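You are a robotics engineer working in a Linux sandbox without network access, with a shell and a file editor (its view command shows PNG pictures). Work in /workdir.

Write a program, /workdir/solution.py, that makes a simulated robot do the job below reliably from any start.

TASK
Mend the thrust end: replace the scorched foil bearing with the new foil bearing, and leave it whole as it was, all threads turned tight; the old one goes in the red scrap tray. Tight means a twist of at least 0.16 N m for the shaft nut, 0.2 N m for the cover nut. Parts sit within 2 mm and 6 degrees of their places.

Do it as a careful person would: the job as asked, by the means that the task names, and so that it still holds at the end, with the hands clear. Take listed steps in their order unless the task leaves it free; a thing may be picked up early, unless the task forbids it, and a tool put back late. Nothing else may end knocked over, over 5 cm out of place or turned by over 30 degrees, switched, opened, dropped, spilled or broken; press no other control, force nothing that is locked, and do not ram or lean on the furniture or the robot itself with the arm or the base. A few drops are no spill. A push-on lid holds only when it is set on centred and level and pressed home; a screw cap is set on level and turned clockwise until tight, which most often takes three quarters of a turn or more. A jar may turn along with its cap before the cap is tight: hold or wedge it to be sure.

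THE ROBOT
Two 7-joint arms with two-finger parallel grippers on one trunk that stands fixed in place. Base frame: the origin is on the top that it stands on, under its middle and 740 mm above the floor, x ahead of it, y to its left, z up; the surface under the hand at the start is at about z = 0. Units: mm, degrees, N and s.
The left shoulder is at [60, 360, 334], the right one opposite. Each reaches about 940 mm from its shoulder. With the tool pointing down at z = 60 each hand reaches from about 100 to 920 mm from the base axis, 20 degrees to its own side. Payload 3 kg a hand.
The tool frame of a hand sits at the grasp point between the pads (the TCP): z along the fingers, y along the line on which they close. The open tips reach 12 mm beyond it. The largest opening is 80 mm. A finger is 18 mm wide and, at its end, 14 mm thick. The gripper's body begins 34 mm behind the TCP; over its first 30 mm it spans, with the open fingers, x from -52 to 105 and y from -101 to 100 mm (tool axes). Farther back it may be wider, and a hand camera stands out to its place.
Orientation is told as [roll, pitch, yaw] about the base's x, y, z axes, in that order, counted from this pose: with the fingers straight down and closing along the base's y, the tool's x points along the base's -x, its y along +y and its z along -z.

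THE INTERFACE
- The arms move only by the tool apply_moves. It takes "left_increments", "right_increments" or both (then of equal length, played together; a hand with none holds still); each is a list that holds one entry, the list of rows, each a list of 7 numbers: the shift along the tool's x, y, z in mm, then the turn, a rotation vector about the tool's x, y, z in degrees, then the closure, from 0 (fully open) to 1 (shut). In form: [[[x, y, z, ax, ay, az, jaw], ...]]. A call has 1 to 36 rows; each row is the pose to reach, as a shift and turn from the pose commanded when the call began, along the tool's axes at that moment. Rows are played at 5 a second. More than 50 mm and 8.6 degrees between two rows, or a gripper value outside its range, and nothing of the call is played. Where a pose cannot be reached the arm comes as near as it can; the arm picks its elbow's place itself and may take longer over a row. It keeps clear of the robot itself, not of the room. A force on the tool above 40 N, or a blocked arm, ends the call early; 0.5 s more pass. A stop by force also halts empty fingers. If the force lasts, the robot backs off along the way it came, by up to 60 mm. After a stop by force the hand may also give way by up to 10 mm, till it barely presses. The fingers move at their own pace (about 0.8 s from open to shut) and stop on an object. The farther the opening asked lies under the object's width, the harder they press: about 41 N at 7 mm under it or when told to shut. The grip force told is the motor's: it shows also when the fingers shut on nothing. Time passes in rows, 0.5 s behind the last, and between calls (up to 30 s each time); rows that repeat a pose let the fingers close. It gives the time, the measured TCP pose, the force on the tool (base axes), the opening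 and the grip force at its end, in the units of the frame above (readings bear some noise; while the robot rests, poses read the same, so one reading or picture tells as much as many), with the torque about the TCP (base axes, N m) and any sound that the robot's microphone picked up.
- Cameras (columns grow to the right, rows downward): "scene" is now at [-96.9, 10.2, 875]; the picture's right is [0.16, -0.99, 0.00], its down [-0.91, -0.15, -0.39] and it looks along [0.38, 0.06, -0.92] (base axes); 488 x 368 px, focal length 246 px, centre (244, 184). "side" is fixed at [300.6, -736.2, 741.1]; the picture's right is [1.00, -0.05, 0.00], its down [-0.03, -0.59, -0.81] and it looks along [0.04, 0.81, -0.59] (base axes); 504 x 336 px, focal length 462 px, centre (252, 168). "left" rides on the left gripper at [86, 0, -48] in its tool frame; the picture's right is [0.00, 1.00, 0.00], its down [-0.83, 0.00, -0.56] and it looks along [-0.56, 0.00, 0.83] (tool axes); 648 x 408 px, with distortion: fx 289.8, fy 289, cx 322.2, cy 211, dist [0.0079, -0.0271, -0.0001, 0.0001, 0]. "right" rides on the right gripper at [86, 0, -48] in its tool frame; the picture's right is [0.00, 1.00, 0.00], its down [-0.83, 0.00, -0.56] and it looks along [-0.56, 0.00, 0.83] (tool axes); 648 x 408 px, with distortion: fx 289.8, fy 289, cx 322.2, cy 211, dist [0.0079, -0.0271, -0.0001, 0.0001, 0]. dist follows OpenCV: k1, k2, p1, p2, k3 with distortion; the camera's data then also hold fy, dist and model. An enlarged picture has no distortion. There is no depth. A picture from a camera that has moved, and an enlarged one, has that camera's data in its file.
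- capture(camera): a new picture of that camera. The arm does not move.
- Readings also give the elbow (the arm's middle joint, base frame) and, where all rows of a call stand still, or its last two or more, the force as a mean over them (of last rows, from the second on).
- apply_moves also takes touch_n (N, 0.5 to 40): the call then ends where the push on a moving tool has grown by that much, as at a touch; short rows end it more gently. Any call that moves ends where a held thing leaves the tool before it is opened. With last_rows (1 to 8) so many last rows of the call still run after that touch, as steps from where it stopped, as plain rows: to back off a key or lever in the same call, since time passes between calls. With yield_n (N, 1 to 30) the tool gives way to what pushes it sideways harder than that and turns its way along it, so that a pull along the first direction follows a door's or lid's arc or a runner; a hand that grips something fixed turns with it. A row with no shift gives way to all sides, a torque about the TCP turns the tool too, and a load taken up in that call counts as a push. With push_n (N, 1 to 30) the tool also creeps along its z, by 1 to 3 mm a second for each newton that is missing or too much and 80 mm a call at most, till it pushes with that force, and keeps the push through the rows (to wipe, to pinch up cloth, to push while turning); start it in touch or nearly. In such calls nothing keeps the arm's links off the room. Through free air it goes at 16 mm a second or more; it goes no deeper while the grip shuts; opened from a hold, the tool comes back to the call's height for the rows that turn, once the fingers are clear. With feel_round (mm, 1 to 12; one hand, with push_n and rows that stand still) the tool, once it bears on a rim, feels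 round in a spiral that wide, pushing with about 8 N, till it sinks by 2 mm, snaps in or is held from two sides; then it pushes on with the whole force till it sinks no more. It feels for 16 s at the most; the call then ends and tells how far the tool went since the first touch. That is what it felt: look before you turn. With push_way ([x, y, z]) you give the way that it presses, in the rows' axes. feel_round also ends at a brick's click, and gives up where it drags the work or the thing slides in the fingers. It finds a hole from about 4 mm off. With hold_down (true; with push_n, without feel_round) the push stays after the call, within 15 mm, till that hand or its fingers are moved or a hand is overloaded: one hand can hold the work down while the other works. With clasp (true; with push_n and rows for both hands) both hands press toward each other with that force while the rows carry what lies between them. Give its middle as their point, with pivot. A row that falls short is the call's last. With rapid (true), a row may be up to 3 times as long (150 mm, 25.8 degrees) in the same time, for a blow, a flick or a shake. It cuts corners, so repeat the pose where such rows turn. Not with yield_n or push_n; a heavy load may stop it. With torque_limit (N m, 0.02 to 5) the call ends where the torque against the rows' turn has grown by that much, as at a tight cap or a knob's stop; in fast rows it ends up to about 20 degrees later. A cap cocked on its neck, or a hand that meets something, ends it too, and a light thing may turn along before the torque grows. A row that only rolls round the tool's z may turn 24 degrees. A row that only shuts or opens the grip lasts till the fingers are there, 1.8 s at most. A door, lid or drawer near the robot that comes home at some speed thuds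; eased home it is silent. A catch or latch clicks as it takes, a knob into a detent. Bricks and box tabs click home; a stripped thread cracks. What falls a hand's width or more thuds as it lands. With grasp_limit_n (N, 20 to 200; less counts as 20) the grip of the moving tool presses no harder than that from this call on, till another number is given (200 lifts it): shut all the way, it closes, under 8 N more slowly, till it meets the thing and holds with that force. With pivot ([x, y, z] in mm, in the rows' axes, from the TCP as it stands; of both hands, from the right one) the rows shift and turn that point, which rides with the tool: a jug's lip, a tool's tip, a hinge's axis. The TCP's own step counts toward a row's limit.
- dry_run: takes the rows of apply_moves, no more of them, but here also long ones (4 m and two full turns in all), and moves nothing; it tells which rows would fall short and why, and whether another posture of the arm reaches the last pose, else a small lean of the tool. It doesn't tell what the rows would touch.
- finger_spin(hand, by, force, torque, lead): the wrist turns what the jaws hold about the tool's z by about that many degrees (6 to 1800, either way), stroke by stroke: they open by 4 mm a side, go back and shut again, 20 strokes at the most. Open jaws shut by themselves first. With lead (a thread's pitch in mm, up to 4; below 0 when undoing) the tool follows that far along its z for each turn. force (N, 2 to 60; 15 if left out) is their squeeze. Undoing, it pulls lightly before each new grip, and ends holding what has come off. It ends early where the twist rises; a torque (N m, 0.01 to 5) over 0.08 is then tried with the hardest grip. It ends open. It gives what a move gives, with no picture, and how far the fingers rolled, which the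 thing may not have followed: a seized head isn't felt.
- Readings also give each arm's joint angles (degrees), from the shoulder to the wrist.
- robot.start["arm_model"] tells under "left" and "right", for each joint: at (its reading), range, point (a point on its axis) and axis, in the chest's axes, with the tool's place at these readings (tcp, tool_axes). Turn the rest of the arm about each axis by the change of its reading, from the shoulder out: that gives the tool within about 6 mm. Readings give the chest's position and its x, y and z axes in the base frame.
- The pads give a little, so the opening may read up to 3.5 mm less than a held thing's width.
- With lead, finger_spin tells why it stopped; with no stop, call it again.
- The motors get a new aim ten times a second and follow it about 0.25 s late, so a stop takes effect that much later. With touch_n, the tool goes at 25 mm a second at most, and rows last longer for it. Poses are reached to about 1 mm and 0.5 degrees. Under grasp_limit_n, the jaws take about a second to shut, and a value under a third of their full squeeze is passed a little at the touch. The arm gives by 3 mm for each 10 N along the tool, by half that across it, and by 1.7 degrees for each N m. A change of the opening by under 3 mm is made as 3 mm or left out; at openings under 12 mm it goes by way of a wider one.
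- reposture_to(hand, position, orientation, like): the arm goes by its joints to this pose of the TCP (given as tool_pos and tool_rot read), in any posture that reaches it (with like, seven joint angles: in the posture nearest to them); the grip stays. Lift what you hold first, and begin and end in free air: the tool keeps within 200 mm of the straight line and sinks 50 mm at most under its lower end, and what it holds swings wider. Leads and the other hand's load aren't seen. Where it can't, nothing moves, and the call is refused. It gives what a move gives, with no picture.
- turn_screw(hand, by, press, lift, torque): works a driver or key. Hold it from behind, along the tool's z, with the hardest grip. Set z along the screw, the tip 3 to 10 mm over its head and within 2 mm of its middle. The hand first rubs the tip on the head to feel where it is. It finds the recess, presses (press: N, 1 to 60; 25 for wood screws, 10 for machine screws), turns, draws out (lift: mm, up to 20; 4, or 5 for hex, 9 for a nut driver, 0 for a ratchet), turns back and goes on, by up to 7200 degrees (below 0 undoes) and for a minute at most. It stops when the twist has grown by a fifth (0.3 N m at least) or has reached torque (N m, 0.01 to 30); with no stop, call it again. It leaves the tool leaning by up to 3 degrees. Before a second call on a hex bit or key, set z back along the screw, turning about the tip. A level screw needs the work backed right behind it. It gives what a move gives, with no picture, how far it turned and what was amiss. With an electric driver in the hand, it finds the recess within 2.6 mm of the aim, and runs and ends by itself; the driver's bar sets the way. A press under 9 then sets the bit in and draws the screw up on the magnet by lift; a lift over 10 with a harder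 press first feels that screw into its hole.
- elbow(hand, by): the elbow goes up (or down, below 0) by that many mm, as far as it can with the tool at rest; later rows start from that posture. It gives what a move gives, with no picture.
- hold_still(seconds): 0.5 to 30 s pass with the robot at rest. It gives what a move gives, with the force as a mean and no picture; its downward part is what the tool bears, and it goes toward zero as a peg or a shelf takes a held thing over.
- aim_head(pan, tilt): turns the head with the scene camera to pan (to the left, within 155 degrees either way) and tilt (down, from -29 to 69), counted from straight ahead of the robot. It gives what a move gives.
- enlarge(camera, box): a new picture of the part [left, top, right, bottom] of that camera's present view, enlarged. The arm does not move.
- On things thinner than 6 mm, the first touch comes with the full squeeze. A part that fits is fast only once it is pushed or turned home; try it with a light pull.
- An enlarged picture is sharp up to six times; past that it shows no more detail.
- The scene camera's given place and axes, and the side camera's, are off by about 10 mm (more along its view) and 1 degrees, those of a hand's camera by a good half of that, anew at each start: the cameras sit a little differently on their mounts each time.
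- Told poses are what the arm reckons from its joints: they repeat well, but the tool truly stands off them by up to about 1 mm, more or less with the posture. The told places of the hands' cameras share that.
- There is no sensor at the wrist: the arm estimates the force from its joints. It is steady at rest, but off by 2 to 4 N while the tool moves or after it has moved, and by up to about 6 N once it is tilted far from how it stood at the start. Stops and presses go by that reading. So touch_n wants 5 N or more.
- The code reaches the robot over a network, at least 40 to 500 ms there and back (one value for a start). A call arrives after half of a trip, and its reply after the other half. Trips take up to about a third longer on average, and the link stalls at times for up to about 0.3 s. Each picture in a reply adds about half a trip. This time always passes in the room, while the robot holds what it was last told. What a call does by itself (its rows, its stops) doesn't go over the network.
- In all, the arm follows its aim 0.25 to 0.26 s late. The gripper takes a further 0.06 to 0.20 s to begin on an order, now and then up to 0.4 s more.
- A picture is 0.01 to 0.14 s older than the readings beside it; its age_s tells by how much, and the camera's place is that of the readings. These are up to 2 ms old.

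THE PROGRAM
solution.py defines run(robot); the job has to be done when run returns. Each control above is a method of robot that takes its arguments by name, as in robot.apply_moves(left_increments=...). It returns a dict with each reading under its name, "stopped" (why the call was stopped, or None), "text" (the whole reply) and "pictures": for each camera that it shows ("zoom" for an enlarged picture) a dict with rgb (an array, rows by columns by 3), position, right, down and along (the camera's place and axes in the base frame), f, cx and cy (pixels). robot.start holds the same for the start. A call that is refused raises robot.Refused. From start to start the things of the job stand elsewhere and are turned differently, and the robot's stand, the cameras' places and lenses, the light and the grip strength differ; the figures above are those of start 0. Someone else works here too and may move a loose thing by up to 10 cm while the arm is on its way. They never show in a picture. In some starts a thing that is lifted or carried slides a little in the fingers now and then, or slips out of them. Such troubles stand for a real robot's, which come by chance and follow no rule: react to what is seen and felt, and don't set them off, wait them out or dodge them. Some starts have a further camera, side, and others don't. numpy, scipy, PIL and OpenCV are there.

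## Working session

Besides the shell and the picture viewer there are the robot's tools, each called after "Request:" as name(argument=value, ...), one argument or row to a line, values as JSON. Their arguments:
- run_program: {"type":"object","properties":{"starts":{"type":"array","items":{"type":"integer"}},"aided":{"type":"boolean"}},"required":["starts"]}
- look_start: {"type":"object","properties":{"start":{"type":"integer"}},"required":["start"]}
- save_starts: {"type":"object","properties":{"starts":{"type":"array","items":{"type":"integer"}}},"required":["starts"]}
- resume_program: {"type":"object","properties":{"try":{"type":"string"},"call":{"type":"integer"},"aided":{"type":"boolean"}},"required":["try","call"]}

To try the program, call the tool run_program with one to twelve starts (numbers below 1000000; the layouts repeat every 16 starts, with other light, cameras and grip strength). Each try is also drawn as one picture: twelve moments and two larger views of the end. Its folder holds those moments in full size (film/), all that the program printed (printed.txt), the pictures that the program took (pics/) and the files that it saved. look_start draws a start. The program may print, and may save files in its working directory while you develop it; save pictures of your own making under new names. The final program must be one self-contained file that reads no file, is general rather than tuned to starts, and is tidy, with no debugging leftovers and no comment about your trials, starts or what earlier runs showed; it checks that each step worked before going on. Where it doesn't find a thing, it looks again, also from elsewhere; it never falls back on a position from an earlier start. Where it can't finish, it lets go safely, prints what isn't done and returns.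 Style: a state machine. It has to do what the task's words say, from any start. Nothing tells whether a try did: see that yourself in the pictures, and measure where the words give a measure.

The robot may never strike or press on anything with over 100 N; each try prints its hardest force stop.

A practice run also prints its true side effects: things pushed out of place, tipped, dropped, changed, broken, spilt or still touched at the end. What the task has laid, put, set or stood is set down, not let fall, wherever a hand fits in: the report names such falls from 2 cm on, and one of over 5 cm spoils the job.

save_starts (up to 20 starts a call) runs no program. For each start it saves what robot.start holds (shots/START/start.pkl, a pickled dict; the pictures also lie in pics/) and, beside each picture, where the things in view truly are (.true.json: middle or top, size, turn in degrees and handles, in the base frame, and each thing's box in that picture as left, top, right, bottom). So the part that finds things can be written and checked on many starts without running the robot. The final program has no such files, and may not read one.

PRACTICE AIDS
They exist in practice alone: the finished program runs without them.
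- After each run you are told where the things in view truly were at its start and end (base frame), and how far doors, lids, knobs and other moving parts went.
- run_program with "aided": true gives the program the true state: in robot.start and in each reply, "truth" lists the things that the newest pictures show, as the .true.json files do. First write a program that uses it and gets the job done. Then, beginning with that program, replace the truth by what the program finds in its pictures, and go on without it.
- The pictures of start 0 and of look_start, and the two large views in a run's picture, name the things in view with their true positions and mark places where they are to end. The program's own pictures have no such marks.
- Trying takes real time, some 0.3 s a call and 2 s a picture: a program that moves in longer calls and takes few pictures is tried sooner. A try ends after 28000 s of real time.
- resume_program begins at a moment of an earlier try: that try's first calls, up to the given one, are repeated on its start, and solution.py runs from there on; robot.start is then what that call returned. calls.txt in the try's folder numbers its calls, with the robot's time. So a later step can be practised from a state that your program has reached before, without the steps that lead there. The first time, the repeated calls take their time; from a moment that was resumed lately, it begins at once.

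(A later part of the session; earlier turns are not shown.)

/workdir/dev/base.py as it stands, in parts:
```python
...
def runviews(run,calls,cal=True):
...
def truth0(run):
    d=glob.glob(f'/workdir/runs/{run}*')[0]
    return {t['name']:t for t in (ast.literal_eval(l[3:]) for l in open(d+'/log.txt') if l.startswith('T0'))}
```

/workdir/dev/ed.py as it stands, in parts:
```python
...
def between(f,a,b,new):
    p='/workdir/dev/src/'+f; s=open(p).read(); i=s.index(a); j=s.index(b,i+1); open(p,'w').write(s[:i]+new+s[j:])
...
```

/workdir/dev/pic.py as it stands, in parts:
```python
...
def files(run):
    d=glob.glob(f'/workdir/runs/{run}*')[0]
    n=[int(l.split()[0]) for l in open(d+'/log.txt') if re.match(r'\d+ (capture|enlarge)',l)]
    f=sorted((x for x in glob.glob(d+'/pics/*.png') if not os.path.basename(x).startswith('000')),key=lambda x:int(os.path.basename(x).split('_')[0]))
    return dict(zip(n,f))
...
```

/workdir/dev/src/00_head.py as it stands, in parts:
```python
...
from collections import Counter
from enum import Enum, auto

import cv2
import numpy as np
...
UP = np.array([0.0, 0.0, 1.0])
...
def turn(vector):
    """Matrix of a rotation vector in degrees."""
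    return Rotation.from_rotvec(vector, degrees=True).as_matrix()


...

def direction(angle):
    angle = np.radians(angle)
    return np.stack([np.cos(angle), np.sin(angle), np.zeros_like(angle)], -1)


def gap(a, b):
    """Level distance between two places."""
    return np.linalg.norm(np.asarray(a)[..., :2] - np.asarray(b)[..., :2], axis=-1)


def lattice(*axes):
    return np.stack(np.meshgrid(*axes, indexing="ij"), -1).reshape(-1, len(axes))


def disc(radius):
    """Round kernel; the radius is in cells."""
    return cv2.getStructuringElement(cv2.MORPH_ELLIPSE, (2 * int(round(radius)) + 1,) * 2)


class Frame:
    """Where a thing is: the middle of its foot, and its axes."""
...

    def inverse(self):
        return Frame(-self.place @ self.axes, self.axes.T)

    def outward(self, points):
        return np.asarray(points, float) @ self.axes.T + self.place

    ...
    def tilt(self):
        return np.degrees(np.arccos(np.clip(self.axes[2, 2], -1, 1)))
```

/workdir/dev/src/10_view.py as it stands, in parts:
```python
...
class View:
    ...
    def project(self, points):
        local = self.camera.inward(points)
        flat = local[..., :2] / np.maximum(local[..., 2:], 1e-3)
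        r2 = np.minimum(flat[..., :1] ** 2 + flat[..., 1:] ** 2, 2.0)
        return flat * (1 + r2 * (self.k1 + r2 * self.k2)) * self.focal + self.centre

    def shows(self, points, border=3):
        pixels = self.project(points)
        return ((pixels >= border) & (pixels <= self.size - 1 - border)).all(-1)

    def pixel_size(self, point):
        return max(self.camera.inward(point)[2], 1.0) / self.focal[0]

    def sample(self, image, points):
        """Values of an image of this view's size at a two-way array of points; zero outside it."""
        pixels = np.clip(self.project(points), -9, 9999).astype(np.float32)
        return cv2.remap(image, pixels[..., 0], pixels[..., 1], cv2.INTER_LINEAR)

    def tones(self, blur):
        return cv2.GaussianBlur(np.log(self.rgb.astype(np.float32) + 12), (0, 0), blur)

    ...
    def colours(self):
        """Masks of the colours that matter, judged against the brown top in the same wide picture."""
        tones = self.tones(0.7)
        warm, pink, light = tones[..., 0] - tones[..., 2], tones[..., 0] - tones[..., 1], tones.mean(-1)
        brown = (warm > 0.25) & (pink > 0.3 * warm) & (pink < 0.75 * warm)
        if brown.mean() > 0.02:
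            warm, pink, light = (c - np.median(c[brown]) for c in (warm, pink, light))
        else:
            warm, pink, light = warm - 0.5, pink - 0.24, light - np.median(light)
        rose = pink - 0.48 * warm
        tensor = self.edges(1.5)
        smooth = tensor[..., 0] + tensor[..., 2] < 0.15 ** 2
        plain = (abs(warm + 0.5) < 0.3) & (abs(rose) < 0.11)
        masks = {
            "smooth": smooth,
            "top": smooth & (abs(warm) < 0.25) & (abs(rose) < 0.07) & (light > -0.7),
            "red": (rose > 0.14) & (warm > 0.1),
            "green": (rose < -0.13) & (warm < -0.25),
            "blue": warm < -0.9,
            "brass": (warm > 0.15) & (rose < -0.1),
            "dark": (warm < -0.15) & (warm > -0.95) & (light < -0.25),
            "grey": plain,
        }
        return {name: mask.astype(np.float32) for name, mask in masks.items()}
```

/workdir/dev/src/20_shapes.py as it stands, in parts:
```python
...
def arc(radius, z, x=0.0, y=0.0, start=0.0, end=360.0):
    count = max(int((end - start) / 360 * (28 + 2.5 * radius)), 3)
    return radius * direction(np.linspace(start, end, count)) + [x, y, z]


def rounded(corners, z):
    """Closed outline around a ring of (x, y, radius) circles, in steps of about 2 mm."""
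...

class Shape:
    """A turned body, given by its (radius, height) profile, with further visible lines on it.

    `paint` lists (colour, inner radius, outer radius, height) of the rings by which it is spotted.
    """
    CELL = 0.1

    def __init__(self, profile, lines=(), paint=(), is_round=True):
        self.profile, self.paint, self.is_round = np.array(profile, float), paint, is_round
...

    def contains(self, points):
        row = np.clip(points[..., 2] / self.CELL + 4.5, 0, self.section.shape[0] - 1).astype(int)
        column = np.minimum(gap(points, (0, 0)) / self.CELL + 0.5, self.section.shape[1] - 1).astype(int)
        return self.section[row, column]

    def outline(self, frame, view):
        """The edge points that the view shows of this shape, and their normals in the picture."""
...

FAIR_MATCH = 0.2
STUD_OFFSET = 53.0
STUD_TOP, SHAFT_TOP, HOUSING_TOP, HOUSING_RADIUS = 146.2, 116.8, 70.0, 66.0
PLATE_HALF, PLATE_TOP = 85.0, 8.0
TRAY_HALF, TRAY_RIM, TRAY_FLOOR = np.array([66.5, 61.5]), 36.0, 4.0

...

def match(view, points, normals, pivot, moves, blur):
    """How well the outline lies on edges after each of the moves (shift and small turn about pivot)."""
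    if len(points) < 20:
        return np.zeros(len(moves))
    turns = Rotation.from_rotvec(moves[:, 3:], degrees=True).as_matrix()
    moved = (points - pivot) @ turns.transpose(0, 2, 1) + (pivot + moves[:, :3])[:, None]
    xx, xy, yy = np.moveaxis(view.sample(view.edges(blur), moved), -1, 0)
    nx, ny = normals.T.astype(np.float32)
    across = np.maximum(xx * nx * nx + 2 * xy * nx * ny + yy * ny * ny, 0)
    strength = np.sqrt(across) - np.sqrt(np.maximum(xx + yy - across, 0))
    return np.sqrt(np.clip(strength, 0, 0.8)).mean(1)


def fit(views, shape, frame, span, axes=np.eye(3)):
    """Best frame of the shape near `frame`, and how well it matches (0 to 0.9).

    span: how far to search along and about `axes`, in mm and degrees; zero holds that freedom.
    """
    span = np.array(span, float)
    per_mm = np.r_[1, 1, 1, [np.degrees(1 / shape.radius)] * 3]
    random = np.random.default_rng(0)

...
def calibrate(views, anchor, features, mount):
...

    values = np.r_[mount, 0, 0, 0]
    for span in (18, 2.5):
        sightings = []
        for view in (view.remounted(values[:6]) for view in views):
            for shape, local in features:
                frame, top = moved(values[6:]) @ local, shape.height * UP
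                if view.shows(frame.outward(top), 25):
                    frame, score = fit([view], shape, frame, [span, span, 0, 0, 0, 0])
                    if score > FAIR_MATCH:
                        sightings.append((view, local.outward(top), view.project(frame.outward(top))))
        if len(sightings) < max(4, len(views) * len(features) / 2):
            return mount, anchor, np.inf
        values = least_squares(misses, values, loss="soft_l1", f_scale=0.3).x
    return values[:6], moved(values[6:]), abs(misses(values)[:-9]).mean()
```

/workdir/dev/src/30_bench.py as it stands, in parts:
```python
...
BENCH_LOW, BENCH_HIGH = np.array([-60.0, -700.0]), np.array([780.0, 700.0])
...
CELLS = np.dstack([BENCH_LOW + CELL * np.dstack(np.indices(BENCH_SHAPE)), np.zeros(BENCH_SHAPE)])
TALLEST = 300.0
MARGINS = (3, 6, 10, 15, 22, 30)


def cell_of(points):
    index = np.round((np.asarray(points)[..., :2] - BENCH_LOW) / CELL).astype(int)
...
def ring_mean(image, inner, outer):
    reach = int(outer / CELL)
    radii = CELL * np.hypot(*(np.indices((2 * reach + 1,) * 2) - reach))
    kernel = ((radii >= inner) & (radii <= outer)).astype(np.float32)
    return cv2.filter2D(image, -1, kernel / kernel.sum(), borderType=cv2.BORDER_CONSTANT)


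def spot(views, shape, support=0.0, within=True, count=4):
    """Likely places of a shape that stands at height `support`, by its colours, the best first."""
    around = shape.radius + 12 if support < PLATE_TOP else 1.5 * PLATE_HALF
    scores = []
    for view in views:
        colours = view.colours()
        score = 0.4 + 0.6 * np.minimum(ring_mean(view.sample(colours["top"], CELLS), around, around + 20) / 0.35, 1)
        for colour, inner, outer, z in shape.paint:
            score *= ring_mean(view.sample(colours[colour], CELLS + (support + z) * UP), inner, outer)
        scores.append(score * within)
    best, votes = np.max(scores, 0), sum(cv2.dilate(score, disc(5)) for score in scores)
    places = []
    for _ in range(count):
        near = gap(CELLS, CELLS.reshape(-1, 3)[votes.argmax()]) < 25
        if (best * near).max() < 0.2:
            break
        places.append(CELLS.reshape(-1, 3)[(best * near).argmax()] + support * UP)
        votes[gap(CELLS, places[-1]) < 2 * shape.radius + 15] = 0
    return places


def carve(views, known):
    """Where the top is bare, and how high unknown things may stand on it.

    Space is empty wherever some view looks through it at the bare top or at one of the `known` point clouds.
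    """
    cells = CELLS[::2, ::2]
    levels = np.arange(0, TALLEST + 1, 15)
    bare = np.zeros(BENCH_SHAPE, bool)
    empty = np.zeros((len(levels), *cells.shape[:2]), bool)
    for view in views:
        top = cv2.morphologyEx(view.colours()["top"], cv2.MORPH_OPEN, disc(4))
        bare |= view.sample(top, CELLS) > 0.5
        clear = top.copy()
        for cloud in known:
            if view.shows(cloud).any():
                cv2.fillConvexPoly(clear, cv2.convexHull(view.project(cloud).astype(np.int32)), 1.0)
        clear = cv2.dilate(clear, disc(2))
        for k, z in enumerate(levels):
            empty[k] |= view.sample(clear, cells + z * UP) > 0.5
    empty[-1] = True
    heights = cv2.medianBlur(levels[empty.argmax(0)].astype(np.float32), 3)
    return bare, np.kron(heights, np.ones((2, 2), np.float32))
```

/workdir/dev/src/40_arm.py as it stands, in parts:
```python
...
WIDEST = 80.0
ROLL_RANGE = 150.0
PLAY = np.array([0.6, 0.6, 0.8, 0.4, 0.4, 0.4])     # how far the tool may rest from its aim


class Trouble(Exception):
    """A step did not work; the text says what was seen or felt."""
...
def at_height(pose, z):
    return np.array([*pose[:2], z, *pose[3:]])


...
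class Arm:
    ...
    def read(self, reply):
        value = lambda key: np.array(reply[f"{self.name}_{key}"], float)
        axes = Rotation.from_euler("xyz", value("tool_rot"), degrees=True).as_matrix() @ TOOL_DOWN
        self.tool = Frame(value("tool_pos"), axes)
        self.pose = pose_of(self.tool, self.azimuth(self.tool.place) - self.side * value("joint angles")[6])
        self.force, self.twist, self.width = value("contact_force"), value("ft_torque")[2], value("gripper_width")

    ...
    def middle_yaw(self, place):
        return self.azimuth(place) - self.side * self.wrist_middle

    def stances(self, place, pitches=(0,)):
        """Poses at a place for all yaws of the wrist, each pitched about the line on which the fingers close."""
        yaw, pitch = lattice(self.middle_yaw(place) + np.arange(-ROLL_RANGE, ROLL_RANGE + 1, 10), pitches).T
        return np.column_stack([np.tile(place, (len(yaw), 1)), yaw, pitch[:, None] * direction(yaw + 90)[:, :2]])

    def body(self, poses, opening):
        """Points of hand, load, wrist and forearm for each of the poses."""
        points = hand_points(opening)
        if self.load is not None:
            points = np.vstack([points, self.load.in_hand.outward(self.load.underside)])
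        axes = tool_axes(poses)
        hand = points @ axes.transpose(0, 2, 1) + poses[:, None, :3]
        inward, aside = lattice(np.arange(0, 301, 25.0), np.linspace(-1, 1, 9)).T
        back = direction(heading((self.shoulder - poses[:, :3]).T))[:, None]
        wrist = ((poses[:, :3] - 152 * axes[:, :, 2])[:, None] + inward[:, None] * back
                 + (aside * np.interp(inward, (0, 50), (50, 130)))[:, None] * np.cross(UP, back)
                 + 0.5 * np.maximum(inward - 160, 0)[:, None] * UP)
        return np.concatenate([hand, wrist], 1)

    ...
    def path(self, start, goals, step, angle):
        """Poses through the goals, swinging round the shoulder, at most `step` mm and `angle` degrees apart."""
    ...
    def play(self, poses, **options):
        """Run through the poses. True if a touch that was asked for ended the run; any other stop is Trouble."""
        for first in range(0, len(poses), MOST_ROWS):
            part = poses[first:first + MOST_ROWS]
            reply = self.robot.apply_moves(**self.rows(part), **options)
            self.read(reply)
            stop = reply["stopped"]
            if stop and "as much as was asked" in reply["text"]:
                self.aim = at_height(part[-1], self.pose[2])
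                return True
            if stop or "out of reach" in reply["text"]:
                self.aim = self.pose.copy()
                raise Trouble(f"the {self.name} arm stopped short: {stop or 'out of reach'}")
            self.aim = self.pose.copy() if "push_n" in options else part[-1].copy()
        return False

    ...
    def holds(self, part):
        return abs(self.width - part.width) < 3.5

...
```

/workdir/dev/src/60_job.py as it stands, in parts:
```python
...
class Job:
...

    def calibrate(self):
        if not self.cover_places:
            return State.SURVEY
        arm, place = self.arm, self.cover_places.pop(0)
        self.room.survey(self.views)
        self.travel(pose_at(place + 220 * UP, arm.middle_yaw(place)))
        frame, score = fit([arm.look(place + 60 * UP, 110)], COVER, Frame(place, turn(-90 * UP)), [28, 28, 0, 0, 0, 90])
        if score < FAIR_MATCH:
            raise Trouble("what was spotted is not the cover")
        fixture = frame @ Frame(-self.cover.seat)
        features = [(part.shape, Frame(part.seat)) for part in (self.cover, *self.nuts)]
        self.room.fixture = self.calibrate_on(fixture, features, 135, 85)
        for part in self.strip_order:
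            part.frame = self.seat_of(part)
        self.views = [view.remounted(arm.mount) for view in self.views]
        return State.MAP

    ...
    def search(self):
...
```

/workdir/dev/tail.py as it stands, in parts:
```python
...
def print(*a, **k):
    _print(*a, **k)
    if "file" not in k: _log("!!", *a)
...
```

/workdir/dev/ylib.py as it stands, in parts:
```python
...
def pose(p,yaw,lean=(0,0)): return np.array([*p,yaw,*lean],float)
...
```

View /workdir/pics/a.png

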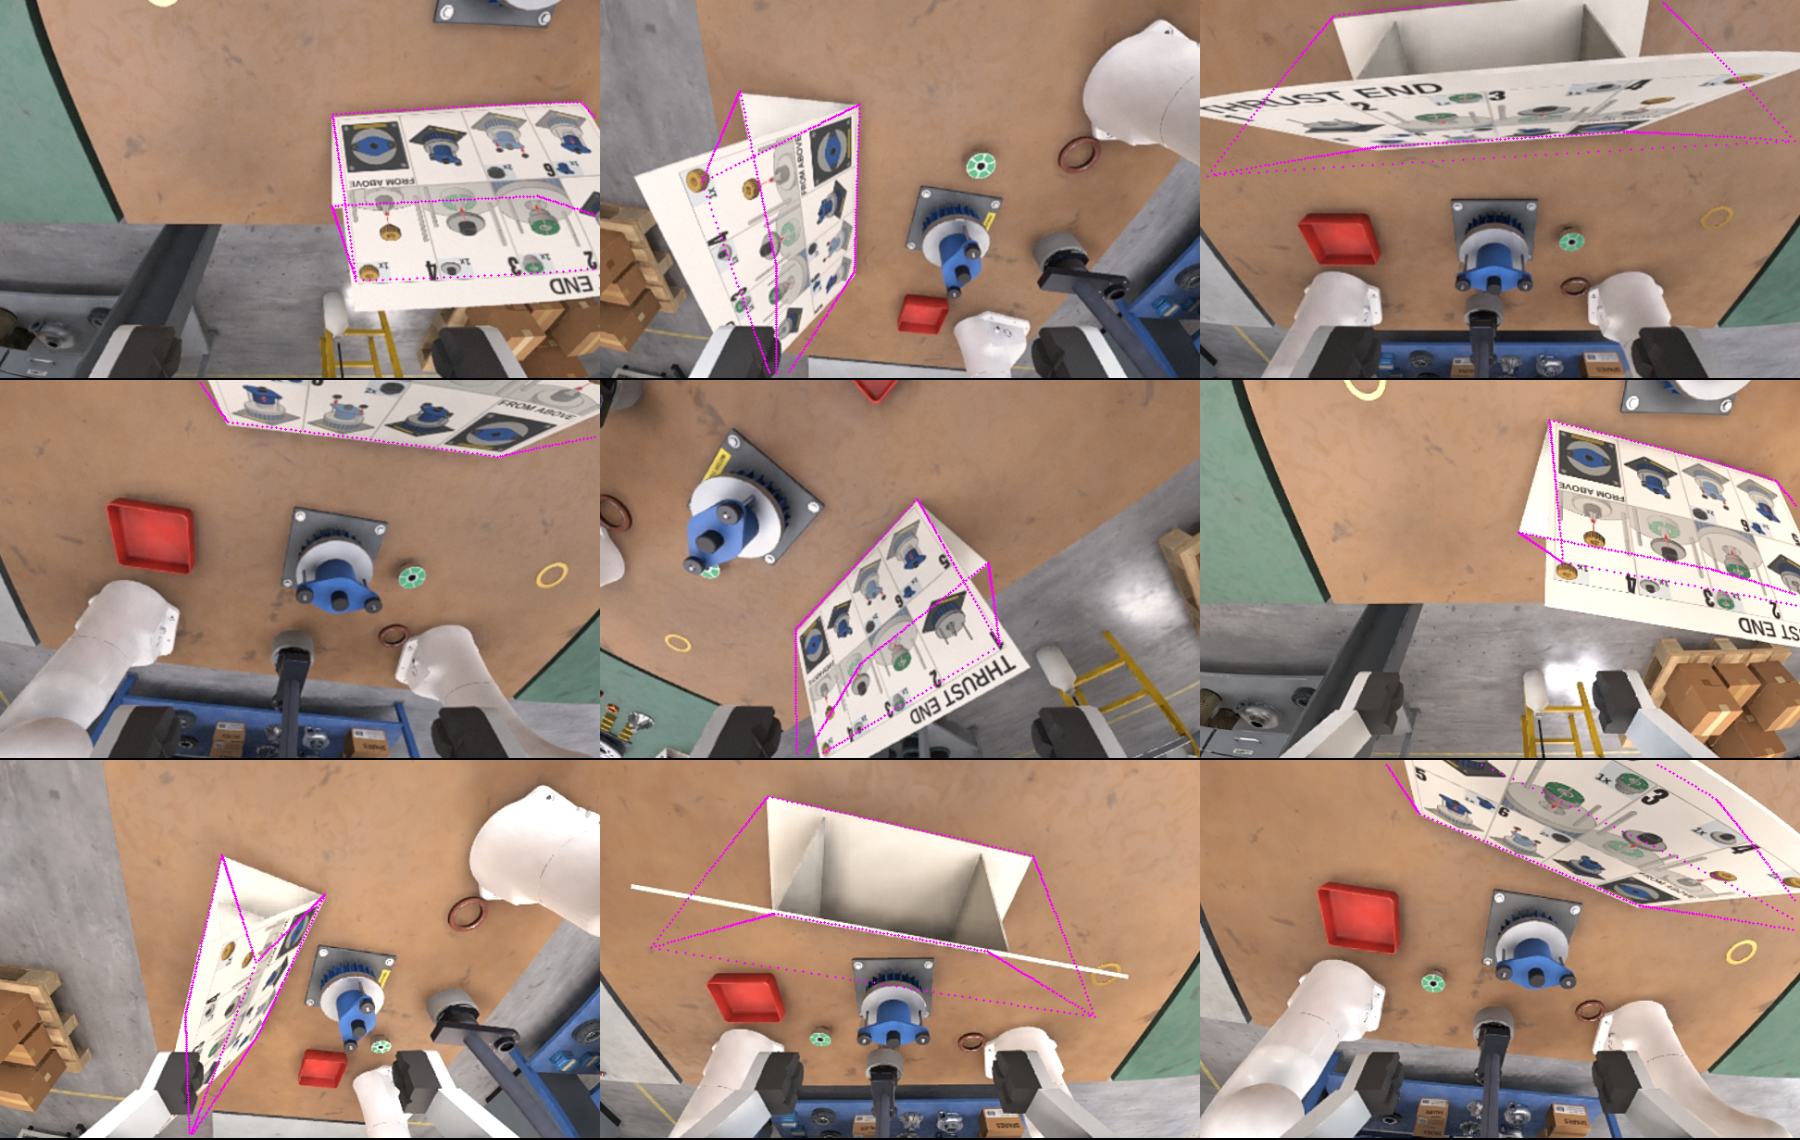

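```bash
cd /workdir; cat > dev/t11.py <<'E'
exec(open('/workdir/dev/base.py').read())
def lay(views,images,points,low,high):
    radius=gap(points,(0,0)).max()
    best,spans=(np.array(low)+high)/2,(np.array(high)-low)/2
    for step in (30,9,2):
        steps=np.array([step,step,np.degrees(step/radius)])
        tries=best+lattice(*[np.arange(-n,n+1) for n in np.round(spans/steps)])*steps
        clouds=points@turn(tries[:,2:]*UP).transpose(0,2,1)+(tries*[1,1,0])[:,None]
        scores=np.array([view.sample(image,clouds).mean(1) for view,image in zip(views,images)])
        k=scores.sum(0).argmax(); best,spans=tries[k],1.5*steps
    return Frame(best*[1,1,0],turn(best[2]*UP)),scores[:,k]
u,y=lattice(np.linspace(0.01,0.99,9),np.linspace(-208,208,11)).T
CARD=np.vstack([np.c_[134*u-96.5,y,265*u],np.c_[193*u-96.5,y,0*u+2][::2]])
items=[]
for run in ['019_start0']+[f'020_start{k}' for k in range(1,9)]:
    m=files(run); calls=[c for c in sorted(m) if 'right' in m[c]][:5 if '020' in run else 4]
    for cal in (False,True): items.append((run,runviews(run,calls,cal),truth0(run)['leaflet']))
for run,vs,L in items:
        t=time.time(); ims=[]
        for v in vs:
            c=v.colours(); tones=v.tones(0.7).mean(-1); light=tones-np.median(tones[c['top']>0])
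            ims.append((c['grey']*(light>0.0)-2*c['top']).astype(np.float32))
        f,s=lay(vs,ims,CARD,(250,-500,-60),(780,500,60))
        print(run,(f.place-L['centre'])[:2],round(f.yaw-L['yaw']-90,1),s,round(time.time()-t,1))
E
python dev/t11.py
```

```text
019_start0 [10. -9.] 1.7 [0.77 0.65 0.39 0.87] 0.8
019_start0 [5. 0.] 0.2 [0.79 0.81 0.44 0.87] 0.7
020_start1 [ 4. -1.] -0.3 [0.76 0.79 0.61 0.09 0.81] 0.8
020_start1 [ 6. -1.] -0.3 [0.76 0.79 0.58 0.08 0.83] 0.9
020_start2 [15. -4.] -0.0 [0.78 0.83 0.78 0.38 0.75] 0.8
020_start2 [4. 0.] -0.0 [0.84 0.83 0.69 0.46 0.9 ] 0.8
020_start3 [ 9. -6.] -0.5 [0.64 0.75 0.64 0.36 0.87] 0.9
020_start3 [12. -4.] -0.0 [0.65 0.7  0.76 0.41 0.89] 0.8
020_start4 [25.  2.] 0.8 [0.72 0.8  0.87 0.29 0.84] 0.9
020_start4 [8. 1.] 1.3 [0.78 0.83 0.75 0.38 0.81] 0.9
020_start5 [11.  1.] 0.7 [0.84 0.84 0.76 0.55 0.82] 0.8
020_start5 [ 3. -1.] 0.7 [0.84 0.87 0.7  0.62 0.84] 0.8
020_start6 [10. -5.] -0.8 [0.85 0.77 0.66 0.64 0.79] 0.9
020_start6 [17. -3.] 0.5 [0.83 0.85 0.81 0.65 0.75] 0.8
020_start7 [23. 16.] -3.5 [ 0.72  0.66 -0.14  0.5   0.52] 0.8
020_start7 [14. -4.] -0.3 [0.75 0.68 0.4  0.61 0.72] 0.9
020_start8 [8. 3.] 0.8 [0.73 0.86 0.85 0.36 0.79] 0.8
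020_start8 [12. -1.] 0.5 [0.75 0.79 0.82 0.29 0.82] 0.8
```

```bash
cd /workdir; python - <<'E'
s=open('dev/t11.py').read()
s=s.replace("def lay(views,images,points,low,high):","def lay(views,images,inside,outside,low,high):\n    points=np.vstack([inside,outside]); weights=np.r_[np.full(len(inside),1/len(inside)),np.full(len(outside),-0.4/len(outside))]")
s=s.replace("view.sample(image,clouds).mean(1)","view.sample(image,clouds)@weights")
s=s.replace("lay(vs,ims,CARD,","lay(vs,ims,CARD,lattice([-101],np.linspace(-200,200,11),[0]),")
s=s.replace("print(run,(f.place-L['centre'])[:2],round(f.yaw-L['yaw']-90,1),s,round(time.time()-t,1))","""print(run,(f.place-L['centre'])[:2],round(f.yaw-L['yaw']-90,1),s,round(time.time()-t,1),end=' | ')
        f,s=lay(vs,[v.colours()['red'] for v in vs],TR,rounded([(x,y,1) for x in (-68,68) for y in (-63,63)],35)[::8],(-60,-700,0),(780,700,180)); print(f.place[:2]-truth0(run)['thrust scrap']['top'][:2],round((f.yaw-truth0(run)['thrust scrap']['yaw'])%180),s.max().round(2))""")
s=s.replace("items=[]","items=[]\nTR=lattice(np.linspace(-60,60,9),np.linspace(-55,55,9),[35.])")
s+='''
for k in range(1,9):
    run=f'020_start{k}'; L=open(f'/workdir/runs/{run}/log.txt').read()
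    if '== SCRAP' not in L: continue
    c=int(re.search(r'(\\d+) capture',L[L.index('== SCRAP'):]).group(1)); vs=runviews(run,[c])
    f,s=lay(vs,[v.colours()['red'] for v in vs],TR,rounded([(x,y,1) for x in (-68,68) for y in (-63,63)],35)[::8],(-60,-700,0),(780,700,180)); print(run,f.place[:2]-truth0(run)['thrust scrap']['top'][:2],round((f.yaw-truth0(run)['thrust scrap']['yaw'])%180),s.max().round(2))
'''
open('dev/t11.py','w').write(s)
E
python dev/t11.py
```

```text
019_start0 [-10. -13.] 0.5 [1.22 1.17 1.04 1.3 ] 0.8 | [  9. -13.] 1 0.74
019_start0 [-1.  4.] -0.0 [1.46 1.44 1.15 1.52] 0.6 | [3. 2.] 0 0.85
020_start1 [-4. 19.] 0.5 [1.4  1.37 1.06 0.39 1.29] 0.9 | [ 2. -5.] 0 0.83
020_start1 [-2. 31.] 1.0 [1.36 1.39 1.21 0.44 1.32] 0.8 | [ 2. -5.] 0 0.84
020_start2 [ -4. -14.] -0.8 [1.46 1.15 1.1  1.09 0.5 ] 0.8 | [20. -5.] 0 0.82
020_start2 [-4.  5.] 0.5 [1.4  1.47 0.88 1.1  1.48] 0.9 | [4. 1.] 88 0.86
020_start3 [-1. 11.] -0.5 [ 1.01  1.06 -0.07  1.11  1.4 ] 0.8 | [ 13. -13.] 91 0.85
020_start3 [-3.  2.] -0.0 [1.24 1.43 0.05 1.03 1.49] 0.9 | [7. 5.] 90 0.87
020_start4 [-10.   0.] 0.3 [1.51 1.19 0.09 0.68 1.57] 0.9 | [7. 6.] 1 0.98
020_start4 [ -1. -40.] 1.0 [1.16 1.34 0.91 1.   1.35] 0.8 | [3. 4.] 90 0.89
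020_start5 [-12. -21.] 0.7 [1.04 1.38 0.53 1.2  1.1 ] 0.8 | [ -4. -24.] 91 0.88
020_start5 [-5. -1.] 0.2 [1.48 1.49 0.56 1.33 1.27] 0.8 | [2. 8.] 92 0.89
020_start6 [-6.  4.] 0.7 [ 1.16  1.11 -0.02  1.38  1.3 ] 0.9 | [7. 3.] 91 0.86
020_start6 [ 1. 24.] 1.0 [ 1.38  1.34 -0.22  1.24  1.3 ] 0.8 | [-1.  2.] 0 0.83
020_start7 [-7. 36.] -0.0 [ 0.91  1.05 -0.15  1.32  1.  ] 0.9 | [  1. -11.] 1 0.82
020_start7 [ -7. -10.] -0.3 [ 1.17  1.32 -0.25  1.25  1.25] 0.8 | [4. 9.] 91 0.88
020_start8 [-9. -1.] 0.0 [1.23 1.23 1.21 0.88 1.3 ] 0.8 | [ 14. -12.] 179 0.82
020_start8 [-5.  8.] 0.8 [1.31 1.37 1.11 1.01 1.34] 0.9 | [2. 9.] 90 0.88
020_start1 [  0. -10.] 91 0.84
020_start2 [ 2. -3.] 179 0.9
020_start3 [ 2. -3.] 1 0.91
020_start4 [ 2. -3.] 1 0.91
020_start5 [-2. -8.] 87 0.81
020_start6 [ 2. -1.] 179 0.94
020_start8 [ 1. -3.] 179 0.96
```

```bash
cd /workdir; cat > dev/t11.py <<'E'
exec(open('/workdir/dev/base.py').read())
def lay(views,images,solid,low,high):
    inside,outside=solid(-4),solid(4)
    points=np.vstack([inside,outside]); weights=np.repeat([1,-0.6],len(inside))/len(inside)
    radius=gap(points,(0,0)).max()
    best,spans=(np.array(low)+high)/2,(np.array(high)-low)/2
    for step in (28,8,4,1.5):
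        steps=np.array([step,step,np.degrees(step/radius)])
        tries=best+lattice(*[np.arange(-n,n+1) for n in np.round(spans/steps)])*steps
        clouds=points@turn(tries[:,2:]*UP).transpose(0,2,1)+(tries*[1,1,0])[:,None]
        scores=np.array([view.sample(image,clouds)@weights for view,image in zip(views,images)])
        k=scores.sum(0).argmax(); best,spans=tries[k],2.5*steps
    return Frame(best*[1,1,0],turn(best[2]*UP)),scores[:,k]
def card(m):
    u,v=lattice(np.linspace(0,1,9),np.linspace(-1,1,11)).T
    y=v*(210+m)
    return np.vstack([np.c_[-96.5-m+u*(134+2*m),y,265*u],np.c_[(96.5+m)*(2*u-1),y,0*u+2][::2]])
def tray(m):
    return lattice(np.linspace(-1,1,6)*(65+m),np.linspace(-1,1,6)*(60+m),[2,34.])
items=[]
for run in ['019_start0']+[f'020_start{k}' for k in range(1,9)]:
    m=files(run); calls=[c for c in sorted(m) if 'right' in m[c]][:5 if '020' in run else 4]
    for cal in (False,True): items.append((run,runviews(run,calls,cal),truth0(run)['leaflet']))
def tr(run,vs):
    f,s=lay(vs,[v.colours()['red'] for v in vs],tray,(-60,-700,0),(780,700,180)); print(f.place[:2]-truth0(run)['thrust scrap']['top'][:2],round((f.yaw-truth0(run)['thrust scrap']['yaw'])%180),s.max().round(2))
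for run,vs,L in items:
        t=time.time(); ims=[]
        for v in vs:
            c=v.colours(); tones=v.tones(0.7).mean(-1); light=tones-np.median(tones[c['top']>0])
            ims.append((c['grey']*(light>0.0)-c['top']).astype(np.float32))
        f,s=lay(vs,ims,card,(250,-500,-60),(780,500,60))
        print(run,(f.place-L['centre'])[:2],round(f.yaw-L['yaw']-90,1),s,round(time.time()-t,1),end=' | '); tr(run,vs)
for k in range(1,9):
    run=f'020_start{k}'; L=open(f'/workdir/runs/{run}/log.txt').read()
    if '== SCRAP' not in L: continue
    c=int(re.search(r'(\d+) capture',L[L.index('== SCRAP'):]).group(1)); tr(run,runviews(run,[c]))
E
python dev/t11.py
```

```text
019_start0 [ 3.  -9.5] 0.7 [0.48 0.42 0.18 0.46] 2.3 | [ 1.5 13.5] 1 0.52
019_start0 [-1.   2.5] 0.1 [0.47 0.48 0.35 0.52] 2.1 | [1.5 2. ] 1 0.58
020_start1 [-1.  3.] 0.4 [0.37 0.42 0.43 0.13 0.48] 2.4 | [ 2.5 -2.5] 0 0.57
020_start1 [-2.5  1. ] 0.5 [0.42 0.43 0.41 0.13 0.53] 2.5 | [ 0.  -1.5] 1 0.58
020_start2 [-2.   9.5] -0.8 [0.4  0.23 0.47 0.35 0.35] 2.4 | [8.5 7.5] 90 0.49
020_start2 [-2.   1.5] 0.1 [0.51 0.45 0.38 0.34 0.53] 2.4 | [-2. -2.] 1 0.58
020_start3 [ 1.5 -5. ] 0.6 [0.32 0.46 0.18 0.21 0.51] 2.2 | [-1. -9.] 90 0.44
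020_start3 [-1.5  0. ] -0.3 [0.4  0.43 0.29 0.32 0.57] 2.4 | [ 7.  -4.5] 91 0.51
020_start4 [3.5 8.5] 0.2 [0.26 0.45 0.42 0.33 0.39] 2.1 | [3. 2.] 1 0.52
020_start4 [-2. -1.] 0.5 [0.45 0.48 0.38 0.34 0.53] 2.2 | [-1.  1.] 180 0.58
020_start5 [-2.5 -1.5] 0.8 [0.54 0.42 0.35 0.36 0.32] 2.2 | [-9.5 -1.5] 0 0.57
020_start5 [-3.5  0. ] 0.5 [0.53 0.49 0.27 0.44 0.49] 2.3 | [ 1.5 -5.5] 90 0.5
020_start6 [19.  -5.5] 0.4 [0.4  0.44 0.5  0.24 0.35] 2.2 | [0.5 0. ] 177 0.53
020_start6 [-1.  1.] 0.4 [0.54 0.42 0.28 0.49 0.5 ] 2.3 | [-3.5  0.5] 1 0.58
020_start7 [10.5 -5. ] 0.0 [0.48 0.32 0.34 0.22 0.48] 2.3 | [-12.5  -6. ] 1 0.56
020_start7 [-1.5  0.5] -0.6 [0.47 0.41 0.26 0.38 0.51] 2.5 | [-2.  2.] 0 0.58
020_start8 [4.5 1.5] 0.1 [0.49 0.42 0.4  0.17 0.47] 2.3 | [-7.5  6. ] 179 0.56
020_start8 [-0.5 -1. ] 0.1 [0.46 0.47 0.33 0.29 0.54] 2.2 | [-3.5  2. ] 1 0.58
[ 0.  -1.5] 179 0.62
[-6.  -7.5] 90 0.53
[-3.5 -6. ] 91 0.52
[-10.5  -3.5] 91 0.51
[-1.5 -1.5] 179 0.63
[-0.5 -0.5] 1 0.65
[-4.5 -4.5] 93 0.51
```

```bash
cd /workdir; cp -r dev/src dev/src_v1
cat > /tmp/e.py <<'E'
import sys; sys.path.insert(0,'/workdir/dev'); from ed import *
sub('00_head.py',"from enum import Enum, auto\n","from enum import Enum, auto\nfrom typing import NamedTuple\n")
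sub('00_head.py','''        return np.degrees(np.arccos(np.clip(self.axes[2, 2], -1, 1)))
''','''        return slant(self.axes[:, 2])
''')
sub('00_head.py','''def direction(angle):''','''def slant(axis):
    """Angle between a unit vector and the vertical."""
    return np.degrees(np.arccos(np.clip(axis[..., 2], -1, 1)))


def direction(angle):''')
sub('00_head.py','''    def inverse(self):''','''    def turned(self, angle):
        return Frame(self.place, self.axes @ turn(angle * UP))

    def inverse(self):''')

# ---- view
sub(V,'''    def tones(self, blur):''','''    def covered(self, clouds):
        """Mask of the pixels that lie within the outline of any of these point clouds."""
        mask = np.zeros(self.rgb.shape[:2], np.float32)
        for cloud in clouds:
            if self.shows(cloud).any():
                cv2.fillConvexPoly(mask, cv2.convexHull(self.project(cloud).astype(np.int32)), 1.0)
        return mask

    def fingers(self):
        """Point clouds round the two fingers."""
        return [self.tool.outward(lattice([-11, 11], side * (self.opening / 2 + np.array([0, 24])), [-25, -5, 13]))
                for side in (-1, 1)]

    def tones(self, blur):''')
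sub(V,'''        plain = (abs(warm + 0.5) < 0.3) & (abs(rose) < 0.11)
        masks = {
            "smooth": smooth,
''','''        grey = (abs(warm + 0.5) < 0.3) & (abs(rose) < 0.11)
        masks = {
''')
sub(V,'''            "brass": (warm > 0.15) & (rose < -0.1),
''','')
sub(V,'''            "grey": plain,
''','''            "pale": grey & (light > 0),
            "metal": grey & smooth,
''')

# ---- shapes
between(S,'class Shape:','    def contains(','''def rims(profile):
    return [arc(r, z) for r, z in profile]


class Shape:
    """A turned body, given by its (radius, height) profile and the lines that show on it.

    tilts: how it may come to rest besides upright; paint: (colour, inner radius, outer radius, height)
    of the rings by which it is spotted.
    """
    CELL = 0.1

    def __init__(self, profile, lines, tilts, paint=(), is_round=True):
        self.profile, self.tilts, self.paint, self.is_round = np.array(profile, float), (0, *tilts), paint, is_round
        self.points = np.vstack([(line[1:] + line[:-1]) / 2 for line in lines])
        self.tangents = np.vstack([np.diff(line, axis=0) for line in lines])
        self.radius, self.height = gap(self.points, (0, 0)).max(), self.points[:, 2].max()
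        self.middle = self.height / 2 * UP
        section = np.zeros((int(self.height / self.CELL) + 9, int(self.radius / self.CELL) + 9), np.uint8)
        cv2.fillPoly(section, [np.round(self.profile / self.CELL).astype(np.int32) + [0, 4]], 1)
        self.section = cv2.erode(section, disc(2)) > 0

    def postures(self, place, tilts):
        """The frames in which the shape may lie on a place, at each of these tilts."""
        frames = []
        for tilt in tilts:
            level = tilt in (0, 180)
            yaws = [0] if level and self.is_round else range(0, 180 if level else 360, 20)
            for yaw, roll in lattice(yaws, [0] if level or self.is_round else [-20, 0, 20]):
                axes = turn(yaw * UP) @ turn([tilt, 0, 0]) @ turn(roll * UP)
                frames.append(Frame(place - axes @ self.middle * [1, 1, 0] - (self.points @ axes[2]).min() * UP, axes))
        return frames

''')
sub(S,"FAIR_MATCH = 0.2\n","FAIR_MATCH, GOOD_MATCH, SURE_MATCH = 0.2, 0.28, 0.38\n")
between(S,"TRAY_HALF, TRAY_RIM, TRAY_FLOOR =","def match(",'''

def thumb_nut(bore):
    profile = [(bore + 1, 0), (bore, 1), (bore, 14), (bore + 1, 15), (12, 15), (13, 14), (13, 6), (8, 6), (8, 0)]
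    return Shape(profile, rims(profile), (50, 90, 180))


def foil_bearing(marks):
    profile = [(7.6, 0), (7.6, 30), (25, 30), (25, 16), (17.5, 16), (17.5, 0)]
    return Shape(profile, rims(profile) + [arc(r, 30) for r in marks], (65, 90, 180), [("green", 12, 23, 30)])


def thrust_runner():
    profile = [(7.3, 0), (7.3, 19), (8.3, 20), (11, 20), (12, 19), (12, 6), (26, 6), (27, 5), (27, 1), (26, 0)]
    return Shape(profile, rims(profile), (135, 180))


def thrust_cover():
    knob = [(11.5, 80), (12.9, 78.5), (12.9, 58)]
    flange = [rounded([(-STUD_OFFSET, 0, 13), (0, 0, 35), (STUD_OFFSET, 0, 13)], 58),
              arc(3.5, 58, -STUD_OFFSET), arc(3.5, 58, STUD_OFFSET)]
    return Shape([(0, 0), (0, 80), *knob, (33.5, 58), (33.5, 0)], rims(knob) + flange + [arc(33.5, 0)], (88, 135),
                 [("dark", 0, 10, 80), ("blue", 22, 32, 58)], is_round=False)


COVER, RUNNER, COVER_NUT, SHAFT_NUT = thrust_cover(), thrust_runner(), thumb_nut(3.3), thumb_nut(4.3)
OLD_BEARING, NEW_BEARING = foil_bearing((10.9, 14.8, 18.1, 21.1, 24.0)), foil_bearing((10.9, 24.0))


''')
between(S,"def fit(","def calibrate(",'''def fit(views, shape, guesses, span, axes=np.eye(3)):
    """Best frame of the shape near any of the guesses, and how well it matches (0 to 0.9).

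    span: how far to search along and about `axes`, in mm and degrees (10 at most); zero holds that freedom.
    """
    span = np.array(span, float)
    per_mm = np.r_[1, 1, 1, [np.degrees(1 / shape.radius)] * 3]
    random = np.random.default_rng(0)

    def rank(frame, outlines, moves, width, stride):
        """The best frame and its match, and the moves in order of merit, with edges blurred to `width` mm."""
        pivot = frame.outward(shape.height * UP)
        in_base = np.hstack([moves[:, :3] @ axes.T, moves[:, 3:] @ axes.T])
        scores = np.zeros(len(moves))
        for view, (points, normals) in zip(views, outlines):
            blur = float(np.clip(1.4 ** np.round(np.log(width / view.pixel_size(pivot)) / np.log(1.4)), 1, 8))
            for k in range(0, len(moves), 2000):
                scores[k:k + 2000] += match(view, points[::stride], normals[::stride], pivot, in_base[k:k + 2000], blur)
        order = np.argsort(-scores)
        shift, spin = in_base[order[0], :3], turn(in_base[order[0], 3:])
        best = Frame(pivot + shift + spin @ (frame.place - pivot), spin @ frame.axes)
        return best, scores[order[0]] / len(views), moves[order]

    def refine(frame):
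        for width in (0.4 * step, 0.12):
            outlines = [shape.outline(frame, view) for view in views]
            mean, spread = np.zeros(6), np.diag((per_mm * 2 * width * (span > 0)) ** 2)
            for _ in range(9):
                moves = np.vstack([mean, random.multivariate_normal(mean, spread, 40 * np.count_nonzero(span) + 1)])
                best, score, moves = rank(frame, outlines, moves * (span > 0), width, 2 if width > 0.12 else 1)
                elite = moves[:len(moves) // 6 + 1]
                spread = 0.3 * spread + 0.7 * (elite - mean).T @ (elite - mean) / len(elite)
                mean = elite.mean(0)
            frame = best
        return frame, score

    step = 0.7
    while np.prod(2 * np.floor(span / per_mm / step) + 1) > 9000 / len(guesses) ** 0.4:
        step *= 1.15
    grid = lattice(*[np.arange(-n, n + 1) for n in np.floor(span / per_mm / step)]) * per_mm * step
    rough = [rank(guess, [shape.outline(guess, view) for view in views], grid, 0.6 * step, 3)[:2] for guess in guesses]
    return best_of(refine(frame) for frame, _ in sorted(rough, key=lambda found: -found[1])[:6])


def best_of(fits):
    return max(fits, key=lambda found: found[1])


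''')
sub(S,"fit([view], shape, frame, [span","fit([view], shape, [frame], [span")

# ---- bench
sub(B,"MARGINS = (3, 6, 10, 15, 22, 30)\n",'''MARGINS = (3, 6, 10, 15, 22, 30)
TRAY_HALF, TRAY_RIM, TRAY_FLOOR = np.array([65.0, 60.0]), 35.0, 4.0
EASEL_HALF, EASEL_LEAN, EASEL_TOP = np.array([96.5, 210.0]), 134.0, 265.0
''')
between(B,"def spot(","def carve(",'''def standing_out(view, ground, level, inner):
    """For each cell, a weight that grows with the bare `ground` round it, from the radius `inner` on."""
    return 0.4 + 0.6 * np.minimum(ring_mean(view.sample(ground, CELLS + level * UP), inner, inner + 20) / 0.35, 1)


def peaks(scores, spacing, count):
    """The cells with the highest scores in any view, ranked by all views together, and those scores."""
    best, votes = np.max(scores, 0), sum(cv2.dilate(score.astype(np.float32), disc(5)) for score in scores)
    found = []
    for _ in range(count):
        near = best * (gap(CELLS, CELLS.reshape(-1, 3)[votes.argmax()]) < 25) * (votes > 0)
        if near.max() > 0.2:
            found.append((CELLS.reshape(-1, 3)[near.argmax()], near.max()))
            votes[gap(CELLS, found[-1][0]) < spacing] = 0
    return found


def spot(views, shape, level=0.0):
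    """Likely places of a shape that stands upright at a level, by its colours, the best first."""
    scores = []
    for view in views:
        colours = view.colours()
        score = standing_out(view, colours["top"], 0, 1.5 * PLATE_HALF if level else shape.radius + 12)
        for colour, inner, outer, z in shape.paint:
            score *= ring_mean(view.sample(colours[colour], CELLS + (level + z) * UP), inner, outer)
        scores.append(score)
    return [place + level * UP for place, _ in peaks(scores, 2 * shape.radius + 15, 4)]


def tray_points(margin):
    return lattice(*(np.linspace(-half, half, 6) for half in TRAY_HALF + margin), [1, TRAY_RIM - 1])


def easel_points(margin):
    """The leaflet on its easel: a card that leans back over a flat foot."""
    (x, y), (up, across) = EASEL_HALF + margin, lattice(np.linspace(0, 1, 9), np.linspace(-1, 1, 11)).T
    card = np.column_stack([up * (EASEL_LEAN + 2 * margin) - x, across * y, up * EASEL_TOP])
    return np.vstack([card, lattice(np.linspace(-x, x, 6), np.linspace(-y, y, 8), [2])])


def lay_over(views, masks, solid, low, high):
    """The level frame, with (x, y, yaw) from low to high, in which a solid best fills the masks, and how well."""
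    points = np.vstack([solid(-4), solid(4)])
    weights = np.repeat([2, -1.2], len(points) // 2) / len(points)
    best, spans = np.add(high, low) / 2, np.subtract(high, low) / 2
    for step in (28, 8, 4, 1.5):
        steps = np.array([step, step, np.degrees(step / gap(points, (0, 0)).max())])
        tries = best + lattice(*[np.arange(-n, n + 1) for n in np.round(spans / steps)]) * steps
        clouds = points @ turn(tries[:, 2:] * UP).transpose(0, 2, 1) + (tries * [1, 1, 0])[:, None]
        scores = np.array([view.sample(mask, clouds) @ weights for view, mask in zip(views, masks)])
        best, spans = tries[scores.sum(0).argmax()], 2.5 * steps
    return Frame(best * [1, 1, 0]).turned(best[2]), scores[:, scores.sum(0).argmax()]


def tray_in(views):
    """The red tray's frame as these views show it, or None."""
    masks = [view.colours()["red"] for view in views]
    fits = [lay_over(views, masks, tray_points, (*BENCH_LOW, yaw - 40), (*BENCH_HIGH, yaw + 40)) for yaw in (0, 90)]
    frame, scores = max(fits, key=lambda found: found[1].sum())
    return frame if scores.max() > 0.38 else None


def easel_in(views):
    """The frame of the leaflet's easel, which faces the robot, as these views show it, or None."""
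    masks = [colours["pale"] - colours["top"] for colours in (view.colours() for view in views)]
    frame, scores = lay_over(views, masks, easel_points, (250, -500, -60), (BENCH_HIGH[0], 500, 60))
    return frame if np.median(scores) > 0.15 else None


''')
between(B,"        clear = top.copy()","        for k, z in enumerate","        clear = cv2.dilate(np.maximum(top, view.covered(known)), disc(2))\n")

# ---- arm
sub(A,"ROLL_RANGE = 150.0\n","ROLL_RANGE = 150.0\nPITCHES = np.arange(-30.0, 51, 10)                  # beyond these the hand's body meets the bench\nFINGERTIPS = lattice([-9, 9], [0], [12])\n")
between(A,"    def stances(","    def body(",'''    def stances(self, place, pitches=(0,), phase=0.0):
        """Poses at a place for all yaws of the wrist, each pitched about the line on which the fingers close."""
        middle = phase + 10 * np.round((self.middle_yaw(place) - phase) / 10)
        yaw, pitch = lattice(middle + np.arange(-ROLL_RANGE, ROLL_RANGE + 1, 10), pitches).T
        return np.column_stack([np.tile(place, (len(yaw), 1)), yaw, pitch[:, None] * direction(yaw + 90)[:, :2]])

''')
sub(A,"self.load.in_hand.outward(self.load.underside)","self.load.in_hand.outward(self.load.shape.points[::3])")
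between(A,'            stop = reply["stopped"]','            self.aim = self.pose.copy() if','''            stop = reply["stopped"] or ("out of reach" if "out of reach" in reply["text"] else "")
            if "as much as was asked" in stop:
                self.aim = at_height(part[-1], self.pose[2])
                return True
            if stop and ("feel_round" not in options or "left the tool" in stop or "its limit" in stop):
                self.aim = self.pose.copy()
                raise Trouble(stop.split("): ")[-1].split(";")[0].split(" (")[0])
''')
sub(A,"abs(self.width - part.width) < 3.5","abs(self.width - part.grip.width) < 3.5")
E
python /tmp/e.py; grep -h "TOUCH\|as much as was asked" runs/020_start5/log.txt | head -2 | cut -c100-500; grep -h "sank" runs/020_start5/log.txt | head -1 | cut -c150-600; cat runs/020_start5/calls.txt | sed -n 60,64p | cut -c1-300
```

```text
-0.09 w 24.8 g 39.7 ["stopped in row 8 (right hand): the force on the tool changed by as much as was asked; the commanded pose now lies on the row's line, as far along as the tool got"]
z 0.02 w 25.0 g 40.6 ["stopped in row 9 (right hand): the force on the tool changed by as much as was asked; the commanded pose now lies on the row's line, as far along as the tool got"]
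went since the first touch: [-0.4, -0.5, -3.7]', 'stopped in row 2 (right hand): it sank and bears again, or is held from two sides; the commanded pose is now the measured one']
60 125.2 s apply_moves
61 129.5 s apply_moves
62 129.7 s enlarge
63 133.8 s apply_moves
64 138.1 s apply_moves
```

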